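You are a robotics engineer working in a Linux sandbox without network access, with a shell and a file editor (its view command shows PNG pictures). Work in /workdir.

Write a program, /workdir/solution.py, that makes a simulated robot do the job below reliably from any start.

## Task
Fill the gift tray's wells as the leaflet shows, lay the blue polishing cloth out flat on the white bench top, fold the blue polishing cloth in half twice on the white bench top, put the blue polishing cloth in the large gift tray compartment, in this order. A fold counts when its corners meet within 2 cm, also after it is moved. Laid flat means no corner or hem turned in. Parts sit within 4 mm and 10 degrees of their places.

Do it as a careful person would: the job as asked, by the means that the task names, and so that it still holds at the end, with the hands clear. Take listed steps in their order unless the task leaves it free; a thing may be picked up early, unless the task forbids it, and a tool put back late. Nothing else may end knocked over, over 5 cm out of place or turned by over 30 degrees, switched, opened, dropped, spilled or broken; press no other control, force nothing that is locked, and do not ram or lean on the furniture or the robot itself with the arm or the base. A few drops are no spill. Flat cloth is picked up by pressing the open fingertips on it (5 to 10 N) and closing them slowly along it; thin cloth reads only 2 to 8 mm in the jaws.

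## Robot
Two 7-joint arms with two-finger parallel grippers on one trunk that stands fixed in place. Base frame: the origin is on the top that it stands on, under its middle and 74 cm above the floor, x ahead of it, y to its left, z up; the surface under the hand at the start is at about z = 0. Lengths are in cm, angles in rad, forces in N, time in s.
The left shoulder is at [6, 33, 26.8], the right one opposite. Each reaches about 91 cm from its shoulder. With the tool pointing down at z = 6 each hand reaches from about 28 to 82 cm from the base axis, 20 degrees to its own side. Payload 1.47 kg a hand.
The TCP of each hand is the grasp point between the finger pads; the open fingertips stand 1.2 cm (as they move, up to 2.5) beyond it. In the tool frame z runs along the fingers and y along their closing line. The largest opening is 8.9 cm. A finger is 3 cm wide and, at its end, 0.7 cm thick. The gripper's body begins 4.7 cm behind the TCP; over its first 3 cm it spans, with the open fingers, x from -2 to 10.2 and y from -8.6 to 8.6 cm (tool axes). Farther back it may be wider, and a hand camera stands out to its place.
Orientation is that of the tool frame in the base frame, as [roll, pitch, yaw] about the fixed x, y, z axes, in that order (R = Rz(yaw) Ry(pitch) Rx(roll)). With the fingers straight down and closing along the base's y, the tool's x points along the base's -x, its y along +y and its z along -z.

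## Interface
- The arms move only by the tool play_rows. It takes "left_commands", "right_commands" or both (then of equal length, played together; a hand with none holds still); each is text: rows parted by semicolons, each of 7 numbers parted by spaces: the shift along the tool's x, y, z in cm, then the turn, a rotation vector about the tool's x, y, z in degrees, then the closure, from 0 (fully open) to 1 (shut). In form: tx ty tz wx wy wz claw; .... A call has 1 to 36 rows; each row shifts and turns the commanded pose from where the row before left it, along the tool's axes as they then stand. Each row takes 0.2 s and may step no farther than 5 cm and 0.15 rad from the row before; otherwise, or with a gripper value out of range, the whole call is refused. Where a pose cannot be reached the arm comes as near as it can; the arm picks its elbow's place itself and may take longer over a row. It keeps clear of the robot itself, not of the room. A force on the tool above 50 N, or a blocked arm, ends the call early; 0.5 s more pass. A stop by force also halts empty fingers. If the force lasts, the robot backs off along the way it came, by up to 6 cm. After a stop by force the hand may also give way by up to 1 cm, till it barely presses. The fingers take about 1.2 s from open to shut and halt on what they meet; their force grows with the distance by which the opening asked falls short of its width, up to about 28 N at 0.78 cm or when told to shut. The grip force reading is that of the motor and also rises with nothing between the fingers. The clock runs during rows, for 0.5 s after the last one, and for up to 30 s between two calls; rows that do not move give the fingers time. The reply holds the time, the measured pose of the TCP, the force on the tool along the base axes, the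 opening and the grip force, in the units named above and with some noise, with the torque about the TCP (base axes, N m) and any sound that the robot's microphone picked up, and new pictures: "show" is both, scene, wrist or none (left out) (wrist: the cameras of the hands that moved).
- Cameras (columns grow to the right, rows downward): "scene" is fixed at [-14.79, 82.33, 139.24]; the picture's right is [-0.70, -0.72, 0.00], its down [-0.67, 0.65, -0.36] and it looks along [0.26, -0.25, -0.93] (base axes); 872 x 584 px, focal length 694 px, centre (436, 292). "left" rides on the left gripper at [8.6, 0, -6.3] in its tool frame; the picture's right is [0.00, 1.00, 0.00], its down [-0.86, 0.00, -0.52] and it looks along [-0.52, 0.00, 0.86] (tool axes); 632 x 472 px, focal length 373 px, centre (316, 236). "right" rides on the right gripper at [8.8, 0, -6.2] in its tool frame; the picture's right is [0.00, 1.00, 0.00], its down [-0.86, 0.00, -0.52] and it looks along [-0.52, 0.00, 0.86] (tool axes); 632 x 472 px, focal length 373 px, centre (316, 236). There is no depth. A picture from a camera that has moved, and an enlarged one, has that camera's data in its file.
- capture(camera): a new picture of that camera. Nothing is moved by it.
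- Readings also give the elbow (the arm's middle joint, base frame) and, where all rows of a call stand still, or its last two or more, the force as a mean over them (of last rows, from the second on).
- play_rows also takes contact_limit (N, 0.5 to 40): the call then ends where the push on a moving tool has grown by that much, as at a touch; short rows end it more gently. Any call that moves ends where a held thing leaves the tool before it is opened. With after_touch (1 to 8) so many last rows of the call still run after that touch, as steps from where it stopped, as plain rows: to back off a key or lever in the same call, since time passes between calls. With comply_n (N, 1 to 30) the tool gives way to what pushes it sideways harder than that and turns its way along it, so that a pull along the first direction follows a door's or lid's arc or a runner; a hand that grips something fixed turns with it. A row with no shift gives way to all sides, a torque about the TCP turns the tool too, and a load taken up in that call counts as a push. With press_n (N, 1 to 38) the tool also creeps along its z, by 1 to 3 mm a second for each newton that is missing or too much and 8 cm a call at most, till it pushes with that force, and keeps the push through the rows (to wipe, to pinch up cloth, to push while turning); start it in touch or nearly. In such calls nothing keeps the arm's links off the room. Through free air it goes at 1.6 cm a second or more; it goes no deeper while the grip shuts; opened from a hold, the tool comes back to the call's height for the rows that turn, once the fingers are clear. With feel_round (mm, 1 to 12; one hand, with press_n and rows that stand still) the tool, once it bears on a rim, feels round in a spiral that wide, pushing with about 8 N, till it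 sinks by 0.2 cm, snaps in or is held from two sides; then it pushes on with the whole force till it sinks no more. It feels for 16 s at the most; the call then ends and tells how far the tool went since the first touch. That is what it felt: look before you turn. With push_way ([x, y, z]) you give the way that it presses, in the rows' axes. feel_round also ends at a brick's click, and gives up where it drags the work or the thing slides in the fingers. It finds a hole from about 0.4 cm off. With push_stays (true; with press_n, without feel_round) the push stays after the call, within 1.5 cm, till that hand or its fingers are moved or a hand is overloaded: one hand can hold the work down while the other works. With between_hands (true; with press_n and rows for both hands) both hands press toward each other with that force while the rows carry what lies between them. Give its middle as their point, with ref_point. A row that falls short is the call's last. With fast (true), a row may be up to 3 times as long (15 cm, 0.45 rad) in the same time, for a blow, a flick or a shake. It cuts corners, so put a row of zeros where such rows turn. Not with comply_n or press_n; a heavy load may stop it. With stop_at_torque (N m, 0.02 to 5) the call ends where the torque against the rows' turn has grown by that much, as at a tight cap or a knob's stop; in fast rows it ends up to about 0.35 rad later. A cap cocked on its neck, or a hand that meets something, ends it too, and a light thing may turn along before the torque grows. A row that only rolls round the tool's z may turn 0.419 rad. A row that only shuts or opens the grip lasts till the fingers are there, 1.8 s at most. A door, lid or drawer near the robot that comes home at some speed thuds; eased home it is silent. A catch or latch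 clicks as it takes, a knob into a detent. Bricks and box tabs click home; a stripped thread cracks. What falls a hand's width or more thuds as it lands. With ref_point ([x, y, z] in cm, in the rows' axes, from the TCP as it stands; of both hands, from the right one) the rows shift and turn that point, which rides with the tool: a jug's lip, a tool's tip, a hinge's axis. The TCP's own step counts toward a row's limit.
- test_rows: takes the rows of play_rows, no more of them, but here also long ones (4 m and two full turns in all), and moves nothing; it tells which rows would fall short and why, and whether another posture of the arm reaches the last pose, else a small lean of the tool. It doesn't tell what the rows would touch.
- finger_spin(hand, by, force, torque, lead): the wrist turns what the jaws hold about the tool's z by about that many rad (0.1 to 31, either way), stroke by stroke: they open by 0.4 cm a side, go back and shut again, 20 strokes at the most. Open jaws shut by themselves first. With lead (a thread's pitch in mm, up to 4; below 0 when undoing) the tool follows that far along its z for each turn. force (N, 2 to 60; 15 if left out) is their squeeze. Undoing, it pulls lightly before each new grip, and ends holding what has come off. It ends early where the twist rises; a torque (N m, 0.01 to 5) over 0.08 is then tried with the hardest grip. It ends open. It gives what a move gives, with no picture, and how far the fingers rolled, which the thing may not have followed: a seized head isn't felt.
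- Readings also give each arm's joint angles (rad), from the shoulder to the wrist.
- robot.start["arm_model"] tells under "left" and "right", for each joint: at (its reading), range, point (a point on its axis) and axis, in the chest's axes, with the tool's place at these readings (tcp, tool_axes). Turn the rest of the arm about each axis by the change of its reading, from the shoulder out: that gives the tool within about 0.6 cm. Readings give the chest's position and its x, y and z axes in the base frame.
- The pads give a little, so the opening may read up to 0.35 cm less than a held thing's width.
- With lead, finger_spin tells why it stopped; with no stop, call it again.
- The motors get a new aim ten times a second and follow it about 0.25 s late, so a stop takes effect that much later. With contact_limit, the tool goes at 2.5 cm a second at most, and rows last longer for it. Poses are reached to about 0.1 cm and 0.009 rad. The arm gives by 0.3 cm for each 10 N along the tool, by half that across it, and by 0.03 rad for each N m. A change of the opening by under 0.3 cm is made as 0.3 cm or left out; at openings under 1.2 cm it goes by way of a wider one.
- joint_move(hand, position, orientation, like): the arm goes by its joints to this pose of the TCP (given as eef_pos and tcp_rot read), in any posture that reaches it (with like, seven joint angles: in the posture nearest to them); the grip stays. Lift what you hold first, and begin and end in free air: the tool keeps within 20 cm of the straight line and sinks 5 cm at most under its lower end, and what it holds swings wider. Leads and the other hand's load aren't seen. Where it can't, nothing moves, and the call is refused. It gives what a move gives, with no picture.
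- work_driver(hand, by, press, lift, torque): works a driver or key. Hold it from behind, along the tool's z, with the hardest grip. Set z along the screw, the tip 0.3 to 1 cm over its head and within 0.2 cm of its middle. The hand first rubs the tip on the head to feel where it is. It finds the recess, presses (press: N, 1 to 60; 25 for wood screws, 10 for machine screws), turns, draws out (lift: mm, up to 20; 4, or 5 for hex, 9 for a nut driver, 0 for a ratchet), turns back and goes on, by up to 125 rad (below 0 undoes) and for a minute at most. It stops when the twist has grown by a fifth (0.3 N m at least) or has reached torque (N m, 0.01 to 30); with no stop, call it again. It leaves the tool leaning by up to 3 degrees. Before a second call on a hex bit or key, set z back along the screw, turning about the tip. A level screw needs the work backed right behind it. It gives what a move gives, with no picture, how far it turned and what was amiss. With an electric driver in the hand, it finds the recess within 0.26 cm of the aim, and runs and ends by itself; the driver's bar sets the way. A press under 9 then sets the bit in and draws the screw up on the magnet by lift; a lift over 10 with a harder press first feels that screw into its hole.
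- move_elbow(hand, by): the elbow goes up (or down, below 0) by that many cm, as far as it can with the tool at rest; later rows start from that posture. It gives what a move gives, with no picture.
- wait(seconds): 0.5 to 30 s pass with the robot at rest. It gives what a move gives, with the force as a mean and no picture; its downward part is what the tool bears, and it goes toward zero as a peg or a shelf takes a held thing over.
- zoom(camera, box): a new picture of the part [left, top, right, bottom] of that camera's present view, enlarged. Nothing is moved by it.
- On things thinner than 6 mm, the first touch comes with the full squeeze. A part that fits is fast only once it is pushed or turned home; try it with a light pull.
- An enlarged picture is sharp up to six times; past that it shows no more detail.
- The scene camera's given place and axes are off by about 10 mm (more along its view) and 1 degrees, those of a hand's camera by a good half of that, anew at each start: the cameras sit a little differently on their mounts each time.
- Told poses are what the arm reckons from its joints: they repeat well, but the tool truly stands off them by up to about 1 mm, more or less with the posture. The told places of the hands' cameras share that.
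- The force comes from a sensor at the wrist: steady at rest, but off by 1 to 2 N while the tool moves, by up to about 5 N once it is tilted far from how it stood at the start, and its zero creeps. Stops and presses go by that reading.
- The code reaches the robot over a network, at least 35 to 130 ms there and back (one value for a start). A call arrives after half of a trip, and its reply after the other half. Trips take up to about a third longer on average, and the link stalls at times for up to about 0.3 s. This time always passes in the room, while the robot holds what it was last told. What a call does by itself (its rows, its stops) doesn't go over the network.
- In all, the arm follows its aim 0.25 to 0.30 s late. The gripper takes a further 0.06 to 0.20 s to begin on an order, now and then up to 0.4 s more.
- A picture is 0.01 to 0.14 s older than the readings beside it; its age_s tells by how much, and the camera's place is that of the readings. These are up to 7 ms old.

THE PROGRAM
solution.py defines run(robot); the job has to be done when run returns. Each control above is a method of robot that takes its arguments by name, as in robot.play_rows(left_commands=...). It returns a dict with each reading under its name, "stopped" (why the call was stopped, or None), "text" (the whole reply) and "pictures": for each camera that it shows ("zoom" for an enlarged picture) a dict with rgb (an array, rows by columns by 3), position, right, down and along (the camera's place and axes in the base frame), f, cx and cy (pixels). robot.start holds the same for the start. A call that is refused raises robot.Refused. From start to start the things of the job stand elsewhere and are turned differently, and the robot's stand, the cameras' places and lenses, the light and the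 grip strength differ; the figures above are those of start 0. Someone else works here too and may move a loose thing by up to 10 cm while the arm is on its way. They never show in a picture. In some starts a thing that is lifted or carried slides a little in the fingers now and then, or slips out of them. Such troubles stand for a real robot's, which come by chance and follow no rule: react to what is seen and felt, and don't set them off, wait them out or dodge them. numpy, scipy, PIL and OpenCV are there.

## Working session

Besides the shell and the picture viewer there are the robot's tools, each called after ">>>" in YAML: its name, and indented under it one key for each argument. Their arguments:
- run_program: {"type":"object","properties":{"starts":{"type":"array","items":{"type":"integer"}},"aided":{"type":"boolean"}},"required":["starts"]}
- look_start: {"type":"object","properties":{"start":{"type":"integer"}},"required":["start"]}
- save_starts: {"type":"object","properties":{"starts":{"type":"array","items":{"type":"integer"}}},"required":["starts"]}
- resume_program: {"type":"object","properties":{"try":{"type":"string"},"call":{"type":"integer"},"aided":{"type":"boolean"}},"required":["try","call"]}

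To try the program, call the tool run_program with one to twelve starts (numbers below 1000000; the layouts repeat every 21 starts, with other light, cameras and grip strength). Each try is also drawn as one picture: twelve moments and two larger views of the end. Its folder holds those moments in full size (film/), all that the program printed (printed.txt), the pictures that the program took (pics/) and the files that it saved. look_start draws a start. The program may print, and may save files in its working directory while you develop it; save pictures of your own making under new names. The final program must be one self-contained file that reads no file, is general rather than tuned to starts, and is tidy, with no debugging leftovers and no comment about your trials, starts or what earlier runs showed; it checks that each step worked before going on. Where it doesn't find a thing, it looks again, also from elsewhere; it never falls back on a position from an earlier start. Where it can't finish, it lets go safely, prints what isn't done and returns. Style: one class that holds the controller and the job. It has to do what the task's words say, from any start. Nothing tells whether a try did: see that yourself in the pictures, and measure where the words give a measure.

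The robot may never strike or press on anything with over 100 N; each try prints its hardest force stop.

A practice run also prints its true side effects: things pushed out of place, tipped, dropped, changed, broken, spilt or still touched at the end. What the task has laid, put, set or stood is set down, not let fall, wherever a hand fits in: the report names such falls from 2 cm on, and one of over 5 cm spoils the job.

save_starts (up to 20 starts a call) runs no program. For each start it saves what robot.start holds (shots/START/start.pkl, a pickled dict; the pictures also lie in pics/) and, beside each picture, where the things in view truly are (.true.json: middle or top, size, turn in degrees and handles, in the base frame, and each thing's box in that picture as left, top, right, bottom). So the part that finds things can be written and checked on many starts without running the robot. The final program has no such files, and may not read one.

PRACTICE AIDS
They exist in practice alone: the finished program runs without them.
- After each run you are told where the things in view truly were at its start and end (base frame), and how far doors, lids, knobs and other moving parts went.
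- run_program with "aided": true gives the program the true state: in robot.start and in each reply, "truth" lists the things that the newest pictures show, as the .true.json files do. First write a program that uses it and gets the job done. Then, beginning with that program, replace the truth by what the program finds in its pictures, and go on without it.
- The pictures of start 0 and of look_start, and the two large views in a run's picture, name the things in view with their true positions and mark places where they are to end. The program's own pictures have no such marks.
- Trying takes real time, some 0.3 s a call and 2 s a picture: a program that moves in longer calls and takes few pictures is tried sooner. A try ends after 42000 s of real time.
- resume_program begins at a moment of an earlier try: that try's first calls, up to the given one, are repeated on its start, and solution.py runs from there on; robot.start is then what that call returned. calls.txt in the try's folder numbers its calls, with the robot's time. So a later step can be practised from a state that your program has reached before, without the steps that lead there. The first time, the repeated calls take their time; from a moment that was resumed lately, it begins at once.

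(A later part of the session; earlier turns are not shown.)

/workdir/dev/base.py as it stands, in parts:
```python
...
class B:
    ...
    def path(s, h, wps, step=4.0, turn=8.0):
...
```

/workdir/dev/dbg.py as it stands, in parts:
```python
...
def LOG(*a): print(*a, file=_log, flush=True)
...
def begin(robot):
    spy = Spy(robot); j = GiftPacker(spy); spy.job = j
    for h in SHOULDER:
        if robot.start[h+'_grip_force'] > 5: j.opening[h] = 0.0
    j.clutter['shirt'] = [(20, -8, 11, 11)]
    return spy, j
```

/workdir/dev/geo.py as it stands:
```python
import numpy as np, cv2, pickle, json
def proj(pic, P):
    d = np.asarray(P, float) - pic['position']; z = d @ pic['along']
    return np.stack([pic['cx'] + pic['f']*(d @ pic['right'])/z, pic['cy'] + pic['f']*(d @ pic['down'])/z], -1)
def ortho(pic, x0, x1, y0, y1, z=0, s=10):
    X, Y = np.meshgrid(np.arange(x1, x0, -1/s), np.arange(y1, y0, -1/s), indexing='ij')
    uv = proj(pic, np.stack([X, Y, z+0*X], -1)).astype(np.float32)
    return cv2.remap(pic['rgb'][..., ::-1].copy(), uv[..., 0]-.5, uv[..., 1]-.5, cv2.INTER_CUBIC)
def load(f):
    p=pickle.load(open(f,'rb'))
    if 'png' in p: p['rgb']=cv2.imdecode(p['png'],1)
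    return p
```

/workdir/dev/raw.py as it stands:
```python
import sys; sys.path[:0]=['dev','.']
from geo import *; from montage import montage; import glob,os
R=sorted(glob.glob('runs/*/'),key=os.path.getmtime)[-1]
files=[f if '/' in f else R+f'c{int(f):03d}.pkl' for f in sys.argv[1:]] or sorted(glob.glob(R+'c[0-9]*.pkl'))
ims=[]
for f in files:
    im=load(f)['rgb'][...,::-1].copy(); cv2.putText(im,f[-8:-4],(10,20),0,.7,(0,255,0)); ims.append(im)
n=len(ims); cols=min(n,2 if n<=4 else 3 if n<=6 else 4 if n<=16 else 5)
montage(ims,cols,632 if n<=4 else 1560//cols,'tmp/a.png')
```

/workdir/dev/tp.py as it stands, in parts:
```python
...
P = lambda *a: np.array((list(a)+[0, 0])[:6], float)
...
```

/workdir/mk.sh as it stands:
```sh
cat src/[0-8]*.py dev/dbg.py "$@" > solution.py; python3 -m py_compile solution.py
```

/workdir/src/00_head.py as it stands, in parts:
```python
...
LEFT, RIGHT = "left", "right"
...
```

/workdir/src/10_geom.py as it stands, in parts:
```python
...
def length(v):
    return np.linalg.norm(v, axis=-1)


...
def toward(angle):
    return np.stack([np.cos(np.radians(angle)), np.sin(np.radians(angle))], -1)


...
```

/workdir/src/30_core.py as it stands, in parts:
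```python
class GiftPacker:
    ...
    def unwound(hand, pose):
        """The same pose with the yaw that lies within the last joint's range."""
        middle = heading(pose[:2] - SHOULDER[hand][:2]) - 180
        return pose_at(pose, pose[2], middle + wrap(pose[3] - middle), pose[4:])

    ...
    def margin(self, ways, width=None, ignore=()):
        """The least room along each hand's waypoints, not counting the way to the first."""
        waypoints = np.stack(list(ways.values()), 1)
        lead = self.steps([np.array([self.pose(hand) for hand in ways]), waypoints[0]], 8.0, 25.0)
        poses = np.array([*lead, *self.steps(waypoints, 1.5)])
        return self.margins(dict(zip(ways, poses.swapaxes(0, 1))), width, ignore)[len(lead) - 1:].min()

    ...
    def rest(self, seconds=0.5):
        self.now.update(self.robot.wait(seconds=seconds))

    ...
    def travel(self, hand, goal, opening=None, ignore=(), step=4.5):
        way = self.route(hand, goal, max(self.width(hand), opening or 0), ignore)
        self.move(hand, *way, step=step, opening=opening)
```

View /workdir/tmp/a.png

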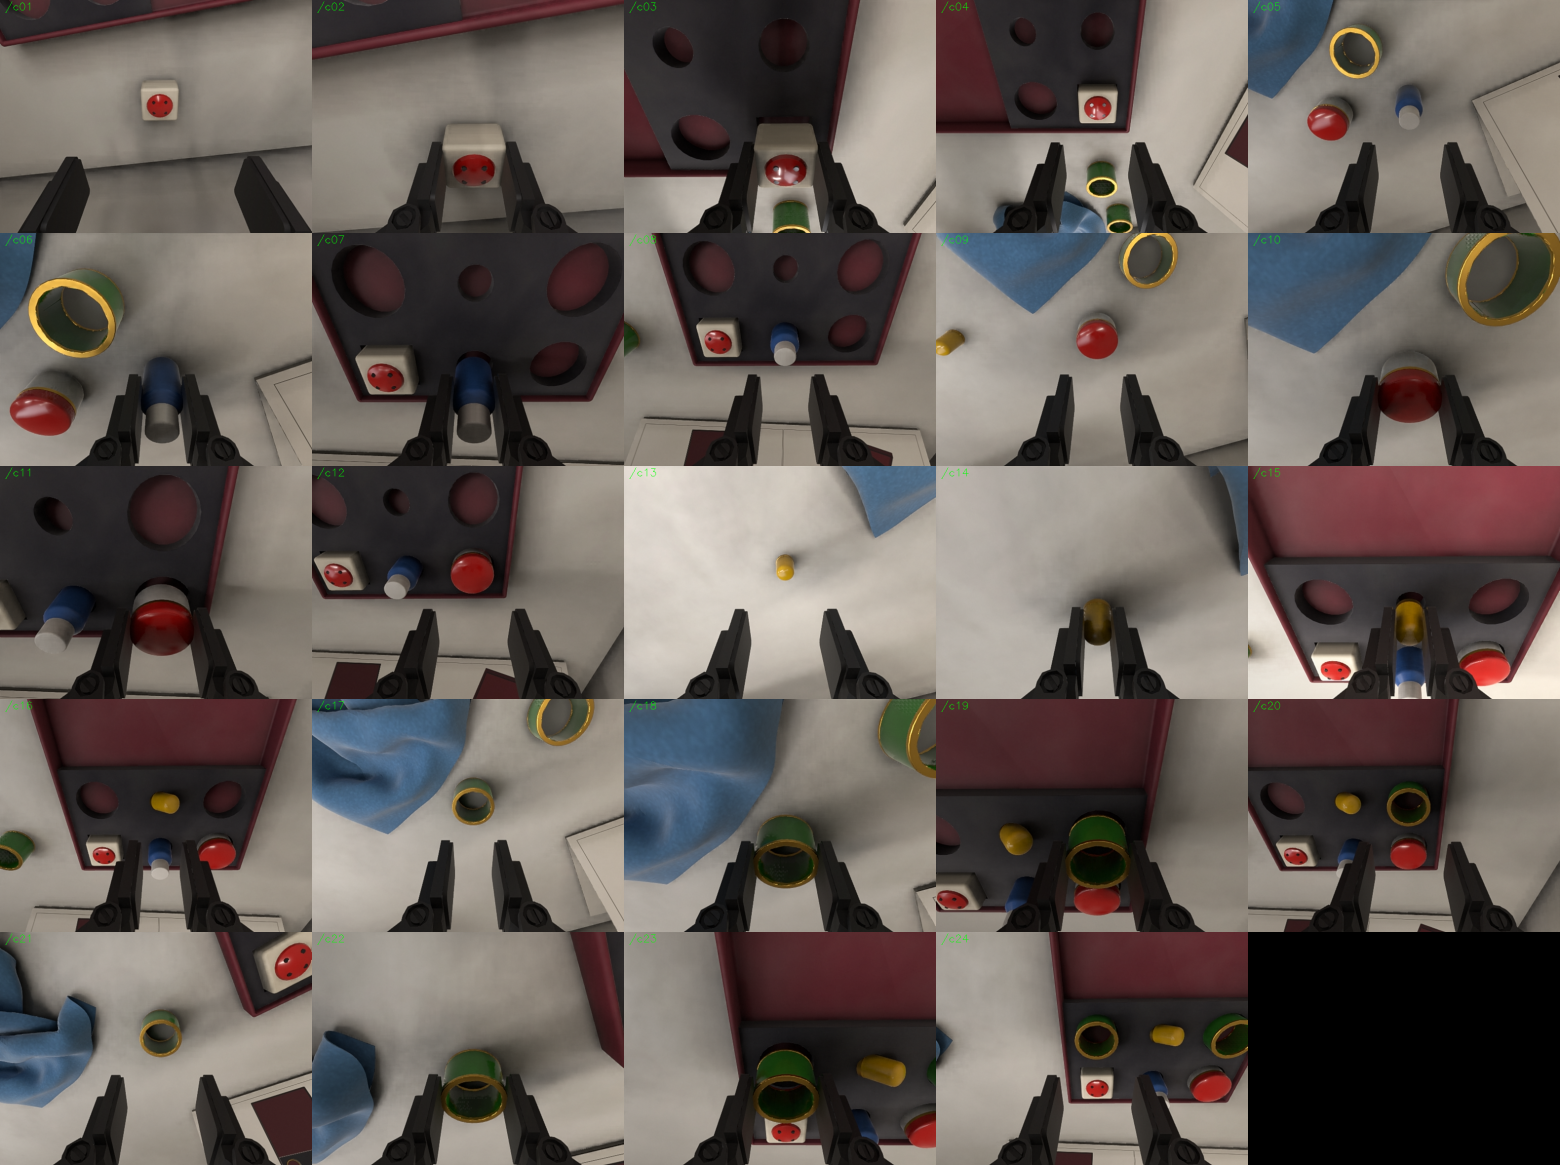

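```bash
cd /workdir && cat > tmp/w.py <<'E'
import sys; sys.path[:0]=['dev','.']
from geo import *; import glob
np.set_printoptions(precision=2,suppress=True)
A=[]
for n in range(40):
    s=pickle.load(open(f'shots/{n}/start.pkl','rb'))
    for h in ('left','right'):
        im=s['pictures'][h]['rgb'].astype(np.float32); v=im.min(2); w=np.median(im[v>np.percentile(v,60)],0)
        noise=np.median(np.abs(im-cv2.GaussianBlur(im,(0,0),1.5))[v>np.percentile(v,60)])*1.5
        A.append([*(w/w.mean()),w.mean(),noise,s['pictures'][h]['f']])
A=np.array(A); print(A.min(0),A.max(0),np.median(A,0))
ims=[]
for f in sorted(glob.glob('runs/004_start0/c*.pkl')):
    p=load(f); L=[t for t in p['truth'] or [] if 'leaf' in t['name']]; print(f,p['position'],L[:1])
E
python3 tmp/w.py; grep -o '"name": "leafl[^}]*}' shots/*/pics/*.true.json | cut -c1-200 | head -20
```

```text
[  0.98   1.     0.89 130.67   0.64 372.8 ] [  1.1    1.03   1.   190.67   2.56 372.8 ] [  1.03   1.01   0.96 155.33   0.97 372.8 ]
runs/004_start0/c01.pkl [16.28 70.13 38.26] [{'name': 'leaflet', 'centre': [52.0, 72.0, 13.3], 'size': [42.0, 19.3, 26.5], 'yaw': -88.0, 'tilt': 0, 'foot_top_z': [0.0, 26.5]}]
runs/004_start0/c02.pkl [19.75 69.91 32.14] [{'name': 'leaflet', 'centre': [52.0, 72.0, 13.3], 'size': [42.0, 19.3, 26.5], 'yaw': -88.0, 'tilt': 0, 'foot_top_z': [0.0, 26.5]}]
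runs/004_start0/c03.pkl [19.75 69.91 32.14] [{'name': 'leaflet', 'centre': [52.0, 72.0, 13.3], 'size': [42.0, 19.3, 26.5], 'yaw': -88.0, 'tilt': 0, 'foot_top_z': [0.0, 26.5]}]
runs/004_start0/c04.pkl [25.86 78.02 31.76] [{'name': 'leaflet', 'centre': [52.0, 72.0, 13.3], 'size': [42.0, 19.3, 26.5], 'yaw': -88.0, 'tilt': 0, 'foot_top_z': [0.0, 26.5]}]
runs/004_start0/c05.pkl [24.45 79.94 16.15] [{'name': 'leaflet', 'centre': [52.0, 72.0, 13.3], 'size': [42.0, 19.3, 26.5], 'yaw': -88.0, 'tilt': 0, 'foot_top_z': [0.0, 26.5]}]
runs/004_start0/c06.pkl [ 5.71 84.61 14.27] []
runs/004_start0/c07.pkl [35.09 53.31 31.  ] [{'name': 'leaflet', 'centre': [52.0, 72.0, 13.3], 'size': [42.0, 19.3, 26.5], 'yaw': -88.0, 'tilt': 0, 'foot_top_z': [0.0, 26.5]}]
runs/004_start0/c08.pkl [36.25 47.26 33.26] [{'name': 'leaflet', 'centre': [52.0, 72.0, 13.3], 'size': [42.0, 19.3, 26.5], 'yaw': -88.0, 'tilt': 0, 'foot_top_z': [0.0, 26.5]}]
runs/004_start0/c09.pkl [-14.79  82.33 139.24] [{'name': 'leaflet', 'centre': [52.0, 72.0, 13.3], 'size': [42.0, 19.3, 26.5], 'yaw': -88.0, 'tilt': 0, 'foot_top_z': [0.0, 26.5]}]
shots/6/pics/000_left.true.json:"name": "leaflet", "centre": [51.3, 68.9, 13.3], "size": [42.0, 19.3, 26.5], "yaw": -90.0, "tilt": 0, "foot_top_z": [0.0, 26.5], "box": [317, 118, 632, 472]}
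shots/6/pics/000_right.true.json:"name": "leaflet", "centre": [51.3, 68.9, 13.3], "size": [42.0, 19.3, 26.5], "yaw": -90.0, "tilt": 0, "foot_top_z": [0.0, 26.5]}
shots/6/pics/000_scene.true.json:"name": "leaflet", "centre": [51.3, 68.9, 13.3], "size": [42.0, 19.3, 26.5], "yaw": -90.0, "tilt": 0, "foot_top_z": [0.0, 26.5], "box": [97, 57, 389, 340]}
```

```bash
cd /workdir && cat > dev/e26.py <<'E'
def run(robot):
    s, j = begin(robot); j.leaflet = np.array([41.5, 68, 0]); seen = {}
    def cap():
        j.rest(0.5); s.capture(camera=LEFT)
    j.travel(RIGHT, P(27, -4, 24, -120))
    T = []
    for p in (P(22, 70, 32, 0, -22, 0), P(20, 83, 34, -90, 0, -18), P(32, 52, 34, -90, 0, -18)):
        j.travel(LEFT, p); cap(); T += [t for t in s.truth if 'centre' in t and not any(t['name'] == u['name'] and length(np.array(t['centre'])-u['centre']) < 2 for u in T)]
    t = [t for t in T if t['name'] == 'gift tray'][0]; w = np.array(t['centre'][:2])+9.6*toward(t['yaw']+90)
    for yaw, z in ((0, 10), (-90, 13), (-180, 10), (-250, 13)):
        j.travel(LEFT, P(*(w+1.5*toward(yaw)), z, yaw)); cap()
    for name in ('brooch', 'phial', 'pot', 'thimble', 'ring'):
        for t in T:
            if name in t['name']:
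                c = np.array(t['centre'][:2]); opts = [j.unwound(LEFT, P(*c, 11, yaw)) for yaw in (-90, -45, -135, 0, -180)]
                for p in opts:
                    if j.margin({LEFT: [p, p]}) > 0.5: j.travel(LEFT, p); cap(); break
                else: LOG('NO POSE', name, c)
E
sh mk.sh dev/tp.py dev/e26.py
```

```text
(no output)
```

>>> run_program:
  starts: [0,2,3,4,6,9,10,11,14,16,17,18]
  aided: true

```text
start 0: the program ran to its end; ended at 54 s after 34 calls; force stops 0; side effects: none; picture: runs/043_start0/film.png
truly, at the start (base frame, cm): gift tray middle [23.1, 80.3, 1.1], turned -88.0 degrees; napkin ring middle [45.9, 43.6, 1.4], turned -110.0 degrees; thimble middle [36.8, 26.2, 1.4], turned -66.0 degrees; napkin ring middle [30.1, 62.7, 1.4], turned -126.0 degrees; pill pot middle [29.4, 32.3, 1.6], turned -116.0 degrees; polish phial middle [34.5, 46.4, 2.6], turned -54.0 degrees; brooch mount middle [10.3, 95.4, 1.3], turned -62.0 degrees; blue polishing cloth middle [19.5, 44.7, 1.6], its own corners [[13.7, 49.4, 0.1], [9.6, 43.4, 1.0], [29.2, 41.0, 0.1], [22.7, 53.4, 0.1]], 26% lying open; white bench top top [29.6, 19.2, 0.0], turned -90.0 degrees; large gift tray compartment top [16.8, 80.1, 0.4], turned -88.0 degrees; yellow t-shirt middle [19.9, -7.1, 3.2], its own corners (two of the hem, then the upper outer ends) [[12.0, -7.5, 0.1], [19.2, -6.7, 0.1], [24.8, -16.9, 0.1], [14.4, 0.6, 0.1]], the middle of its top edge [28.3, -9.3, 0.5], 20% lying open
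truly, at the end (base frame, cm): gift tray middle [23.1, 80.3, 1.1], turned -88.0 degrees; thimble middle [36.8, 26.2, 1.4], turned -66.0 degrees; napkin ring middle [30.1, 62.7, 1.4], turned -126.0 degrees; pill pot middle [29.4, 32.3, 1.6], turned -116.0 degrees; polish phial middle [34.5, 46.4, 2.6], turned -54.0 degrees; brooch mount middle [10.3, 95.4, 1.3], turned -62.0 degrees; blue polishing cloth middle [19.5, 44.7, 1.6], its own corners [[13.7, 49.4, 0.1], [9.6, 43.4, 1.0], [29.2, 41.0, 0.1], [22.7, 53.4, 0.1]], 26% lying open; large gift tray compartment top [16.8, 80.1, 0.4], turned -88.0 degrees; yellow t-shirt middle [19.9, -7.1, 3.2], its own corners (two of the hem, then the upper outer ends) [[12.0, -7.5, 0.1], [19.2, -6.7, 0.1], [24.8, -16.9, 0.1], [14.4, 0.6, 0.1]], the middle of its top edge [28.3, -9.3, 0.5], 20% lying open; leaflet middle [52.0, 72.0, 13.3], turned -88.0 degrees

start 2: the program ran to its end; ended at 53 s after 37 calls; force stops 0; side effects: none; picture: runs/043_start2/film.png
truly, at the start (base frame, cm): gift tray middle [16.7, 78.7, 1.1], turned -90.0 degrees; napkin ring middle [36.5, 51.2, 1.4], turned -115.0 degrees; thimble middle [41.9, 33.0, 1.4], turned -81.0 degrees; napkin ring middle [31.8, 61.0, 1.4], turned -109.0 degrees; pill pot middle [33.7, 41.7, 1.6], turned -77.0 degrees; polish phial middle [24.8, 63.9, 2.6], turned -66.0 degrees; brooch mount middle [17.0, 93.6, 1.3], turned -89.0 degrees; blue polishing cloth middle [19.5, 44.7, 1.6], its own corners [[13.6, 49.4, 0.1], [9.6, 43.4, 1.0], [29.2, 41.0, 0.1], [22.7, 53.4, 0.1]], 26% lying open; white bench top top [29.6, 19.2, 0.0], turned -90.0 degrees; large gift tray compartment top [10.5, 78.7, 0.4], turned -90.0 degrees; yellow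 t-shirt middle [19.9, -7.1, 3.2], its own corners (two of the hem, then the upper outer ends) [[12.0, -7.5, 0.1], [19.2, -6.7, 0.1], [24.8, -16.9, 0.1], [14.4, 0.6, 0.1]], the middle of its top edge [28.3, -9.3, 0.5], 20% lying open
truly, at the end (base frame, cm): gift tray middle [16.7, 78.7, 1.1], turned -90.0 degrees; napkin ring middle [36.5, 51.2, 1.4], turned -115.0 degrees; thimble middle [41.9, 33.0, 1.4], turned -81.0 degrees; napkin ring middle [31.8, 61.0, 1.4], turned -109.0 degrees; pill pot middle [33.7, 41.7, 1.6], turned -77.0 degrees; polish phial middle [24.8, 63.9, 2.6], turned -66.0 degrees; brooch mount middle [17.0, 93.6, 1.3], turned -89.0 degrees; blue polishing cloth middle [19.5, 44.7, 1.6], its own corners [[13.6, 49.4, 0.1], [9.6, 43.4, 1.0], [29.2, 41.0, 0.1], [22.7, 53.4, 0.1]], 26% lying open; large gift tray compartment top [10.5, 78.7, 0.4], turned -90.0 degrees; yellow t-shirt middle [19.9, -7.1, 3.2], its own corners (two of the hem, then the upper outer ends) [[12.0, -7.5, 0.1], [19.2, -6.7, 0.1], [24.8, -16.9, 0.1], [14.4, 0.6, 0.1]], the middle of its top edge [28.3, -9.3, 0.5], 20% lying open; leaflet middle [51.7, 72.5, 13.3], turned -93.0 degrees

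start 3: the program ran to its end; ended at 50 s after 34 calls; force stops 0; side effects: none; picture: runs/043_start3/film.png
truly, at the start (base frame, cm): gift tray middle [24.7, 80.4, 1.1], turned -92.0 degrees; napkin ring middle [38.3, 51.7, 1.4], turned -97.0 degrees; thimble middle [38.3, 28.3, 1.4], turned -91.0 degrees; napkin ring middle [34.8, 64.2, 1.4], turned -72.0 degrees; pill pot middle [27.7, 32.5, 1.6], turned -110.0 degrees; polish phial middle [28.1, 52.6, 2.6], turned -91.0 degrees; brooch mount middle [4.1, 95.1, 1.3], turned -110.0 degrees; blue polishing cloth middle [19.5, 44.7, 1.6], its own corners [[13.6, 49.4, 0.1], [9.6, 43.4, 1.0], [29.2, 41.0, 0.1], [22.7, 53.4, 0.1]], 26% lying open; white bench top top [29.6, 19.2, 0.0], turned -90.0 degrees; large gift tray compartment top [18.5, 80.6, 0.4], turned -92.0 degrees; yellow t-shirt middle [19.9, -7.1, 3.2], its own corners (two of the hem, then the upper outer ends) [[12.0, -7.5, 0.1], [19.2, -6.7, 0.1], [24.8, -16.9, 0.1], [14.4, 0.6, 0.1]], the middle of its top edge [28.3, -9.3, 0.5], 20% lying open
truly, at the end (base frame, cm): gift tray middle [24.7, 80.4, 1.1], turned -92.0 degrees; napkin ring middle [38.3, 51.7, 1.4], turned -97.0 degrees; thimble middle [38.3, 28.3, 1.4], turned -91.0 degrees; napkin ring middle [34.8, 64.2, 1.4], turned -72.0 degrees; pill pot middle [27.7, 32.5, 1.6], turned -110.0 degrees; polish phial middle [28.1, 52.6, 2.6], turned -91.0 degrees; brooch mount middle [4.1, 95.1, 1.3], turned -110.0 degrees; blue polishing cloth middle [19.5, 44.7, 1.6], its own corners [[13.6, 49.4, 0.1], [9.6, 43.4, 1.0], [29.2, 41.0, 0.1], [22.7, 53.4, 0.1]], 26% lying open; white bench top top [29.6, 19.2, 0.0], turned -90.0 degrees; large gift tray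 compartment top [18.5, 80.6, 0.4], turned -92.0 degrees; leaflet middle [53.0, 70.0, 13.3], turned -90.0 degrees; yellow t-shirt middle [19.9, -7.1, 3.2], its own corners (two of the hem, then the upper outer ends) [[12.0, -7.5, 0.1], [19.2, -6.7, 0.1], [24.8, -16.9, 0.1], [14.4, 0.6, 0.1]], the middle of its top edge [28.3, -9.3, 0.5], 20% lying open

start 4: the program ran to its end; ended at 50 s after 34 calls; force stops 0; side effects: none; picture: runs/043_start4/film.png
truly, at the start (base frame, cm): gift tray middle [17.0, 79.8, 1.1], turned -86.0 degrees; napkin ring middle [31.5, 54.1, 1.4], turned -62.0 degrees; thimble middle [26.7, 22.9, 1.4], turned -83.0 degrees; napkin ring middle [27.5, 64.3, 1.4], turned -63.0 degrees; pill pot middle [44.6, 34.2, 1.6], turned -109.0 degrees; polish phial middle [37.8, 55.9, 2.6], turned -105.0 degrees; brooch mount middle [9.8, 95.5, 1.3], turned -82.0 degrees; blue polishing cloth middle [19.5, 44.7, 1.6], its own corners [[13.7, 49.4, 0.1], [9.6, 43.4, 1.0], [29.2, 41.0, 0.1], [22.7, 53.4, 0.1]], 26% lying open; white bench top top [29.6, 19.2, 0.0], turned -90.0 degrees; large gift tray compartment top [10.7, 79.3, 0.4], turned -86.0 degrees; yellow t-shirt middle [19.9, -7.1, 3.2], its own corners (two of the hem, then the upper outer ends) [[12.0, -7.5, 0.1], [19.2, -6.7, 0.1], [24.8, -16.9, 0.1], [14.4, 0.6, 0.1]], the middle of its top edge [28.3, -9.3, 0.5], 20% lying open
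truly, at the end (base frame, cm): gift tray middle [17.0, 79.8, 1.1], turned -86.0 degrees; napkin ring middle [31.5, 54.1, 1.4], turned -62.0 degrees; thimble middle [26.7, 22.9, 1.4], turned -83.0 degrees; napkin ring middle [27.5, 64.3, 1.4], turned -63.0 degrees; pill pot middle [44.6, 34.2, 1.6], turned -109.0 degrees; polish phial middle [37.8, 55.9, 2.6], turned -105.0 degrees; brooch mount middle [9.8, 95.5, 1.3], turned -82.0 degrees; blue polishing cloth middle [19.5, 44.7, 1.6], its own corners [[13.7, 49.4, 0.1], [9.6, 43.4, 1.0], [29.2, 41.0, 0.1], [22.7, 53.4, 0.1]], 26% lying open; white bench top top [29.6, 19.2, 0.0], turned -90.0 degrees; large gift tray compartment top [10.7, 79.3, 0.4], turned -86.0 degrees; yellow t-shirt middle [19.9, -7.1, 3.2], its own corners (two of the hem, then the upper outer ends) [[12.0, -7.5, 0.1], [19.2, -6.7, 0.1], [24.8, -16.9, 0.1], [14.4, 0.6, 0.1]], the middle of its top edge [28.3, -9.3, 0.5], 20% lying open; leaflet middle [52.6, 62.2, 13.3], turned -88.0 degrees

start 6: the program ran to its end; ended at 57 s after 40 calls; force stops 0; side effects: none; picture: runs/043_start6/film.png
truly, at the start (base frame, cm): gift tray middle [14.4, 67.2, 1.1], turned -78.0 degrees; napkin ring middle [37.0, 52.8, 1.4], turned -93.0 degrees; thimble middle [31.0, 26.9, 1.4], turned -69.0 degrees; napkin ring middle [36.8, 63.3, 1.4], turned -87.0 degrees; pill pot middle [43.8, 41.3, 1.6], turned -58.0 degrees; polish phial middle [31.4, 50.9, 2.6], turned -102.0 degrees; brooch mount middle [2.7, 91.4, 1.3], turned -71.0 degrees; blue polishing cloth middle [19.5, 44.7, 1.6], its own corners [[13.6, 49.4, 0.1], [9.6, 43.4, 1.0], [29.2, 41.0, 0.1], [22.7, 53.4, 0.1]], 26% lying open; white bench top top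 [29.6, 19.2, 0.0], turned -90.0 degrees; large gift tray compartment top [8.3, 65.9, 0.4], turned -78.0 degrees; yellow t-shirt middle [19.9, -7.1, 3.2], its own corners (two of the hem, then the upper outer ends) [[12.0, -7.5, 0.1], [19.2, -6.7, 0.1], [24.8, -16.9, 0.1], [14.4, 0.6, 0.1]], the middle of its top edge [28.3, -9.3, 0.5], 20% lying open; leaflet middle [51.3, 68.9, 13.3], turned -90.0 degrees
truly, at the end (base frame, cm): gift tray middle [14.4, 67.2, 1.1], turned -78.0 degrees; napkin ring middle [37.0, 52.8, 1.4], turned -93.0 degrees; napkin ring middle [36.8, 63.3, 1.4], turned -87.0 degrees; pill pot middle [43.8, 41.3, 1.6], turned -58.0 degrees; polish phial middle [31.4, 50.9, 2.6], turned -102.0 degrees; brooch mount middle [2.7, 91.4, 1.3], turned -71.0 degrees; blue polishing cloth middle [19.5, 44.7, 1.6], its own corners [[13.6, 49.4, 0.1], [9.6, 43.4, 1.0], [29.2, 41.0, 0.1], [22.7, 53.4, 0.1]], 26% lying open; large gift tray compartment top [8.3, 65.9, 0.4], turned -78.0 degrees; leaflet middle [51.3, 68.9, 13.3], turned -90.0 degrees; yellow t-shirt middle [19.9, -7.1, 3.2], its own corners (two of the hem, then the upper outer ends) [[12.0, -7.5, 0.1], [19.2, -6.7, 0.1], [24.8, -16.9, 0.1], [14.4, 0.6, 0.1]], the middle of its top edge [28.3, -9.3, 0.5], 20% lying open

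start 9: the program ran to its end; ended at 48 s after 34 calls; force stops 0; side effects: none; picture: runs/043_start9/film.png
truly, at the start (base frame, cm): gift tray middle [15.0, 74.0, 1.1], turned -75.0 degrees; napkin ring middle [31.2, 50.0, 1.4], turned -95.0 degrees; thimble middle [34.2, 33.5, 1.4], turned -115.0 degrees; napkin ring middle [37.9, 64.7, 1.4], turned -90.0 degrees; pill pot middle [38.3, 43.2, 1.6], turned -102.0 degrees; polish phial middle [49.6, 45.0, 2.6], turned -76.0 degrees; brooch mount middle [24.7, 98.0, 1.3], turned -74.0 degrees; blue polishing cloth middle [19.5, 44.7, 1.6], its own corners [[13.7, 49.4, 0.1], [9.6, 43.4, 1.0], [29.2, 41.0, 0.1], [22.7, 53.4, 0.1]], 26% lying open; white bench top top [29.6, 19.2, 0.0], turned -90.0 degrees; large gift tray compartment top [9.0, 72.4, 0.4], turned -75.0 degrees; yellow t-shirt middle [19.9, -7.1, 3.2], its own corners (two of the hem, then the upper outer ends) [[12.0, -7.5, 0.1], [19.2, -6.7, 0.1], [24.8, -16.9, 0.1], [14.4, 0.6, 0.1]], the middle of its top edge [28.3, -9.3, 0.5], 20% lying open
truly, at the end (base frame, cm): gift tray middle [15.0, 74.0, 1.1], turned -75.0 degrees; napkin ring middle [31.2, 50.0, 1.4], turned -95.0 degrees; thimble middle [34.2, 33.5, 1.4], turned -115.0 degrees; napkin ring middle [37.9, 64.7, 1.4], turned -90.0 degrees; pill pot middle [38.3, 43.2, 1.6], turned -102.0 degrees; polish phial middle [49.6, 45.0, 2.6], turned -76.0 degrees; brooch mount middle [24.7, 98.0, 1.3], turned -74.0 degrees; blue polishing cloth middle [19.5, 44.7, 1.6], its own corners [[13.7, 49.4, 0.1], [9.6, 43.4, 1.0], [29.2, 41.0, 0.1], [22.7, 53.4, 0.1]], 26% lying open; white bench top top [29.6, 19.2, 0.0], turned -90.0 degrees; large gift tray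 compartment top [9.0, 72.4, 0.4], turned -75.0 degrees; leaflet middle [52.2, 70.0, 13.3], turned -88.0 degrees; yellow t-shirt middle [19.9, -7.1, 3.2], its own corners (two of the hem, then the upper outer ends) [[12.0, -7.5, 0.1], [19.2, -6.7, 0.1], [24.8, -16.9, 0.1], [14.4, 0.6, 0.1]], the middle of its top edge [28.3, -9.3, 0.5], 20% lying open

start 10: the program ran to its end; ended at 48 s after 34 calls; force stops 0; side effects: none; picture: runs/043_start10/film.png
truly, at the start (base frame, cm): gift tray middle [24.9, 80.3, 1.1], turned -89.0 degrees; napkin ring middle [33.2, 41.3, 1.4], turned -97.0 degrees; thimble middle [40.9, 29.3, 1.4], turned -88.0 degrees; napkin ring middle [31.5, 56.0, 1.4], turned -83.0 degrees; pill pot middle [44.9, 37.1, 1.6], turned -89.0 degrees; polish phial middle [38.7, 61.1, 2.6], turned -83.0 degrees; brooch mount middle [12.9, 96.8, 1.3], turned -71.0 degrees; blue polishing cloth middle [19.5, 44.7, 1.6], its own corners [[13.6, 49.4, 0.1], [9.6, 43.4, 1.0], [29.2, 41.0, 0.1], [22.7, 53.4, 0.1]], 26% lying open; white bench top top [29.6, 19.2, 0.0], turned -90.0 degrees; large gift tray compartment top [18.6, 80.2, 0.4], turned -89.0 degrees; yellow t-shirt middle [19.9, -7.1, 3.2], its own corners (two of the hem, then the upper outer ends) [[12.0, -7.5, 0.1], [19.2, -6.7, 0.1], [24.8, -16.9, 0.1], [14.4, 0.6, 0.1]], the middle of its top edge [28.3, -9.3, 0.5], 20% lying open
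truly, at the end (base frame, cm): gift tray middle [24.9, 80.3, 1.1], turned -89.0 degrees; napkin ring middle [33.2, 41.3, 1.4], turned -97.0 degrees; thimble middle [40.9, 29.3, 1.4], turned -88.0 degrees; napkin ring middle [31.5, 56.0, 1.4], turned -83.0 degrees; pill pot middle [44.9, 37.1, 1.6], turned -89.0 degrees; polish phial middle [38.7, 61.1, 2.6], turned -83.0 degrees; brooch mount middle [12.9, 96.8, 1.3], turned -71.0 degrees; blue polishing cloth middle [19.5, 44.7, 1.6], its own corners [[13.6, 49.4, 0.1], [9.6, 43.4, 1.0], [29.2, 41.0, 0.1], [22.7, 53.4, 0.1]], 26% lying open; white bench top top [29.6, 19.2, 0.0], turned -90.0 degrees; large gift tray compartment top [18.6, 80.2, 0.4], turned -89.0 degrees; yellow t-shirt middle [19.9, -7.1, 3.2], its own corners (two of the hem, then the upper outer ends) [[12.0, -7.5, 0.1], [19.2, -6.7, 0.1], [24.8, -16.9, 0.1], [14.4, 0.6, 0.1]], the middle of its top edge [28.3, -9.3, 0.5], 20% lying open; leaflet middle [53.1, 67.6, 13.3], turned -89.0 degrees

start 11: the program ran to its end; ended at 47 s after 37 calls; force stops 0; side effects: none; picture: runs/043_start11/film.png
truly, at the start (base frame, cm): gift tray middle [15.0, 78.2, 1.1], turned -91.0 degrees; napkin ring middle [26.8, 54.3, 1.4], turned -104.0 degrees; napkin ring middle [35.7, 69.5, 1.4], turned -110.0 degrees; pill pot middle [29.1, 33.1, 1.6], turned -98.0 degrees; polish phial middle [34.8, 62.6, 2.6], turned -94.0 degrees; brooch mount middle [25.1, 95.2, 1.3], turned -101.0 degrees; blue polishing cloth middle [19.5, 44.7, 1.6], its own corners [[13.7, 49.4, 0.1], [9.6, 43.4, 1.0], [29.2, 41.0, 0.1], [22.7, 53.4, 0.1]], 26% lying open; white bench top top [29.6, 19.2, 0.0], turned -90.0 degrees; large gift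 tray compartment top [8.7, 78.4, 0.4], turned -91.0 degrees; yellow t-shirt middle [19.9, -7.1, 3.2], its own corners (two of the hem, then the upper outer ends) [[12.0, -7.5, 0.1], [19.2, -6.7, 0.1], [24.8, -16.9, 0.1], [14.4, 0.6, 0.1]], the middle of its top edge [28.3, -9.3, 0.5], 20% lying open
truly, at the end (base frame, cm): gift tray middle [15.0, 78.2, 1.1], turned -91.0 degrees; napkin ring middle [26.8, 54.3, 1.4], turned -104.0 degrees; thimble middle [33.0, 47.3, 1.4], turned -53.0 degrees; napkin ring middle [35.7, 69.5, 1.4], turned -110.0 degrees; pill pot middle [29.1, 33.1, 1.6], turned -98.0 degrees; polish phial middle [34.8, 62.6, 2.6], turned -94.0 degrees; blue polishing cloth middle [19.5, 44.7, 1.6], its own corners [[13.7, 49.4, 0.1], [9.6, 43.4, 1.0], [29.2, 41.0, 0.1], [22.7, 53.4, 0.1]], 26% lying open; white bench top top [29.6, 19.2, 0.0], turned -90.0 degrees; large gift tray compartment top [8.7, 78.4, 0.4], turned -91.0 degrees; leaflet middle [52.1, 68.8, 13.3], turned -87.0 degrees; yellow t-shirt middle [19.9, -7.1, 3.2], its own corners (two of the hem, then the upper outer ends) [[12.0, -7.5, 0.1], [19.2, -6.7, 0.1], [24.8, -16.9, 0.1], [14.4, 0.6, 0.1]], the middle of its top edge [28.3, -9.3, 0.5], 20% lying open

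start 14: the program ran to its end; ended at 53 s after 40 calls; force stops 0; side effects: none; picture: runs/043_start14/film.png
truly, at the start (base frame, cm): gift tray middle [14.9, 71.1, 1.1], turned -92.0 degrees; napkin ring middle [36.1, 49.4, 1.4], turned -109.0 degrees; thimble middle [30.4, 24.3, 1.4], turned -89.0 degrees; napkin ring middle [36.3, 67.4, 1.4], turned -83.0 degrees; pill pot middle [30.4, 31.7, 1.6], turned -124.0 degrees; polish phial middle [35.7, 58.0, 2.6], turned -80.0 degrees; brooch mount middle [3.9, 86.7, 1.3], turned -104.0 degrees; blue polishing cloth middle [19.5, 44.7, 1.6], its own corners [[13.7, 49.4, 0.1], [9.6, 43.4, 1.0], [29.2, 41.0, 0.1], [22.7, 53.4, 0.1]], 26% lying open; white bench top top [29.6, 19.2, 0.0], turned -90.0 degrees; large gift tray compartment top [8.7, 71.3, 0.4], turned -92.0 degrees; yellow t-shirt middle [19.9, -7.1, 3.2], its own corners (two of the hem, then the upper outer ends) [[12.0, -7.5, 0.1], [19.2, -6.7, 0.1], [24.8, -16.9, 0.1], [14.4, 0.6, 0.1]], the middle of its top edge [28.3, -9.3, 0.5], 20% lying open
truly, at the end (base frame, cm): gift tray middle [14.9, 71.1, 1.1], turned -92.0 degrees; napkin ring middle [36.1, 49.4, 1.4], turned -109.0 degrees; thimble middle [30.4, 24.3, 1.4], turned -89.0 degrees; napkin ring middle [36.3, 67.4, 1.4], turned -83.0 degrees; pill pot middle [30.4, 31.7, 1.6], turned -124.0 degrees; polish phial middle [35.7, 58.0, 2.6], turned -80.0 degrees; brooch mount middle [3.9, 86.7, 1.3], turned -104.0 degrees; blue polishing cloth middle [19.5, 44.7, 1.6], its own corners [[13.7, 49.4, 0.1], [9.6, 43.4, 1.0], [29.2, 41.0, 0.1], [22.7, 53.4, 0.1]], 26% lying open; white bench top top [29.6, 19.2, 0.0], turned -90.0 degrees; large gift tray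 compartment top [8.7, 71.3, 0.4], turned -92.0 degrees; leaflet middle [51.6, 63.0, 13.3], turned -90.0 degrees; yellow t-shirt middle [19.9, -7.1, 3.2], its own corners (two of the hem, then the upper outer ends) [[12.0, -7.5, 0.1], [19.2, -6.7, 0.1], [24.8, -16.9, 0.1], [14.4, 0.6, 0.1]], the middle of its top edge [28.3, -9.3, 0.5], 20% lying open

start 16: the program ran to its end; ended at 54 s after 40 calls; force stops 0; side effects: none; picture: runs/043_start16/film.png
truly, at the start (base frame, cm): gift tray middle [16.3, 73.0, 1.1], turned -93.0 degrees; napkin ring middle [37.4, 50.3, 1.4], turned -74.0 degrees; thimble middle [35.0, 39.5, 1.4], turned -111.0 degrees; napkin ring middle [25.9, 58.0, 1.4], turned -98.0 degrees; pill pot middle [29.4, 51.1, 1.6], turned -95.0 degrees; polish phial middle [38.1, 60.3, 2.6], turned -76.0 degrees; brooch mount middle [20.4, 88.4, 1.3], turned -129.0 degrees; blue polishing cloth middle [19.5, 44.7, 1.6], its own corners [[13.6, 49.4, 0.1], [9.6, 43.4, 1.0], [29.2, 41.0, 0.1], [22.7, 53.4, 0.1]], 26% lying open; white bench top top [29.6, 19.2, 0.0], turned -90.0 degrees; large gift tray compartment top [10.0, 73.3, 0.4], turned -93.0 degrees; yellow t-shirt middle [19.9, -7.1, 3.2], its own corners (two of the hem, then the upper outer ends) [[12.0, -7.5, 0.1], [19.2, -6.7, 0.1], [24.8, -16.9, 0.1], [14.4, 0.6, 0.1]], the middle of its top edge [28.3, -9.3, 0.5], 20% lying open
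truly, at the end (base frame, cm): gift tray middle [16.3, 73.0, 1.1], turned -93.0 degrees; napkin ring middle [37.4, 50.3, 1.4], turned -74.0 degrees; thimble middle [35.0, 39.5, 1.4], turned -111.0 degrees; napkin ring middle [25.9, 58.0, 1.4], turned -98.0 degrees; pill pot middle [29.4, 51.1, 1.6], turned -95.0 degrees; polish phial middle [38.1, 60.3, 2.6], turned -76.0 degrees; brooch mount middle [20.4, 88.4, 1.3], turned -129.0 degrees; blue polishing cloth middle [19.5, 44.7, 1.6], its own corners [[13.6, 49.4, 0.1], [9.6, 43.4, 1.0], [29.2, 41.0, 0.1], [22.7, 53.4, 0.1]], 26% lying open; white bench top top [29.6, 19.2, 0.0], turned -90.0 degrees; large gift tray compartment top [10.0, 73.3, 0.4], turned -93.0 degrees; yellow t-shirt middle [19.9, -7.1, 3.2], its own corners (two of the hem, then the upper outer ends) [[12.0, -7.5, 0.1], [19.2, -6.7, 0.1], [24.8, -16.9, 0.1], [14.4, 0.6, 0.1]], the middle of its top edge [28.3, -9.3, 0.5], 20% lying open; leaflet middle [51.7, 71.3, 13.3], turned -92.0 degrees

start 17: the program ran to its end; ended at 49 s after 34 calls; force stops 0; side effects: none; picture: runs/043_start17/film.png
truly, at the start (base frame, cm): gift tray middle [15.7, 77.0, 1.1], turned -93.0 degrees; napkin ring middle [45.7, 46.1, 1.4], turned -96.0 degrees; thimble middle [33.4, 24.6, 1.4], turned -91.0 degrees; napkin ring middle [30.7, 56.6, 1.4], turned -63.0 degrees; pill pot middle [37.7, 43.9, 1.6], turned -99.0 degrees; polish phial middle [39.3, 59.9, 2.6], turned -77.0 degrees; brooch mount middle [25.5, 94.2, 1.3], turned -112.0 degrees; blue polishing cloth middle [19.5, 44.7, 1.6], its own corners [[13.6, 49.4, 0.1], [9.6, 43.4, 1.0], [29.2, 41.0, 0.1], [22.7, 53.4, 0.1]], 26% lying open; white bench top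 top [29.6, 19.2, 0.0], turned -90.0 degrees; large gift tray compartment top [9.5, 77.3, 0.4], turned -93.0 degrees; yellow t-shirt middle [19.9, -7.1, 3.2], its own corners (two of the hem, then the upper outer ends) [[12.0, -7.5, 0.1], [19.2, -6.7, 0.1], [24.8, -16.9, 0.1], [14.4, 0.6, 0.1]], the middle of its top edge [28.3, -9.3, 0.5], 20% lying open
truly, at the end (base frame, cm): gift tray middle [15.7, 77.0, 1.1], turned -93.0 degrees; napkin ring middle [45.7, 46.1, 1.4], turned -96.0 degrees; napkin ring middle [30.7, 56.6, 1.4], turned -63.0 degrees; pill pot middle [37.7, 43.9, 1.6], turned -99.0 degrees; polish phial middle [39.3, 59.9, 2.6], turned -77.0 degrees; brooch mount middle [25.5, 94.2, 1.3], turned -112.0 degrees; blue polishing cloth middle [19.5, 44.7, 1.6], its own corners [[13.6, 49.4, 0.1], [9.6, 43.4, 1.0], [29.2, 41.0, 0.1], [22.7, 53.4, 0.1]], 26% lying open; large gift tray compartment top [9.5, 77.3, 0.4], turned -93.0 degrees; yellow t-shirt middle [19.9, -7.1, 3.2], its own corners (two of the hem, then the upper outer ends) [[12.0, -7.5, 0.1], [19.2, -6.7, 0.1], [24.8, -16.9, 0.1], [14.4, 0.6, 0.1]], the middle of its top edge [28.3, -9.3, 0.5], 20% lying open; leaflet middle [52.6, 74.1, 13.3], turned -91.0 degrees

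start 18: the program ran to its end; ended at 57 s after 37 calls; force stops 0; side effects: none; picture: runs/043_start18/film.png
truly, at the start (base frame, cm): gift tray middle [14.7, 68.6, 1.1], turned -81.0 degrees; napkin ring middle [48.5, 38.5, 1.4], turned -78.0 degrees; thimble middle [37.7, 27.0, 1.4], turned -66.0 degrees; napkin ring middle [36.2, 68.7, 1.4], turned -73.0 degrees; pill pot middle [38.9, 44.3, 1.6], turned -122.0 degrees; polish phial middle [30.5, 49.9, 2.6], turned -78.0 degrees; brooch mount middle [13.7, 90.0, 1.3], turned -102.0 degrees; blue polishing cloth middle [19.5, 44.7, 1.6], its own corners [[13.7, 49.4, 0.1], [9.6, 43.4, 1.0], [29.2, 41.0, 0.1], [22.7, 53.4, 0.1]], 26% lying open; white bench top top [29.6, 19.2, 0.0], turned -90.0 degrees; large gift tray compartment top [8.5, 67.6, 0.4], turned -81.0 degrees; yellow t-shirt middle [19.9, -7.1, 3.2], its own corners (two of the hem, then the upper outer ends) [[12.0, -7.5, 0.1], [19.2, -6.7, 0.1], [24.8, -16.9, 0.1], [14.4, 0.6, 0.1]], the middle of its top edge [28.3, -9.3, 0.5], 20% lying open
truly, at the end (base frame, cm): gift tray middle [14.7, 68.6, 1.1], turned -81.0 degrees; napkin ring middle [48.5, 38.5, 1.4], turned -78.0 degrees; thimble middle [37.7, 27.0, 1.4], turned -66.0 degrees; napkin ring middle [36.2, 68.7, 1.4], turned -73.0 degrees; pill pot middle [38.9, 44.3, 1.6], turned -122.0 degrees; polish phial middle [30.5, 49.9, 2.6], turned -78.0 degrees; brooch mount middle [13.7, 90.0, 1.3], turned -102.0 degrees; blue polishing cloth middle [19.5, 44.7, 1.6], its own corners [[13.7, 49.4, 0.1], [9.6, 43.4, 1.0], [29.2, 41.0, 0.1], [22.7, 53.4, 0.1]], 26% lying open; white bench top top [29.6, 19.2, 0.0], turned -90.0 degrees; large gift tray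 compartment top [8.5, 67.6, 0.4], turned -81.0 degrees; leaflet middle [50.6, 73.0, 13.3], turned -89.0 degrees; yellow t-shirt middle [19.9, -7.1, 3.2], its own corners (two of the hem, then the upper outer ends) [[12.0, -7.5, 0.1], [19.2, -6.7, 0.1], [24.8, -16.9, 0.1], [14.4, 0.6, 0.1]], the middle of its top edge [28.3, -9.3, 0.5], 20% lying open
```

```bash
cd /workdir; for d in runs/043*; do echo $d $(tail -2 $d/log.txt | head -1 | cut -c1-40) $(grep -c NO $d/log.txt); done; grep -h -E 'NO|!!' runs/043*/log.txt | sort | uniq -c
```

```text
runs/043_start0 #32 [56s t=53] travel>move l [ 30.1 62. 2
runs/043_start10 #32 [50s t=47] travel>move l [ 31.6 56. 2
runs/043_start11 #35 [49s t=46] travel>move l [ 35.8 69. 1
runs/043_start14 #38 [55s t=52] travel>move l [ 36.3 67. 0
runs/043_start16 #38 [57s t=53] travel>move l [ 25.9 58. 0
runs/043_start17 #32 [51s t=47] travel>move l [ 30.7 56. 2
runs/043_start18 #35 [60s t=56] travel>move l [ 36. 68. 1
runs/043_start2 #35 [56s t=52] travel>move l [ 31.9 60. 1
runs/043_start3 #32 [53s t=48] travel>move l [ 34.8 64. 2
runs/043_start4 #32 [53s t=49] travel>move l [ 27.6 64. 2
runs/043_start6 #38 [61s t=56] travel>move l [ 36.7 63. 0
runs/043_start9 #32 [51s t=47] travel>move l [ 37.9 64. 2
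      1 NO POSE brooch [ 4.1 95.1]
      1 NO POSE brooch [ 9.8 95.5]
      1 NO POSE brooch [10.3 95.4]
      1 NO POSE brooch [12.9 96.8]
      1 NO POSE brooch [24.7 98. ]
      1 NO POSE brooch [25.1 95.2]
      1 NO POSE brooch [25.5 94.2]
      1 NO POSE phial [49.6 45. ]
      1 NO POSE pot [44.6 34.2]
      1 NO POSE ring [45.7 46.1]
      1 NO POSE thimble [36.8 26.2]
      1 NO POSE thimble [37.7 27. ]
      1 NO POSE thimble [38.3 28.3]
      1 NO POSE thimble [40.9 29.3]
      1 NO POSE thimble [41.9 33. ]
```

```bash
cd /workdir && python3 dev/raw.py runs/043_start10/c*.pkl runs/043_start16/c*.pkl
```

```text
(no output)
```

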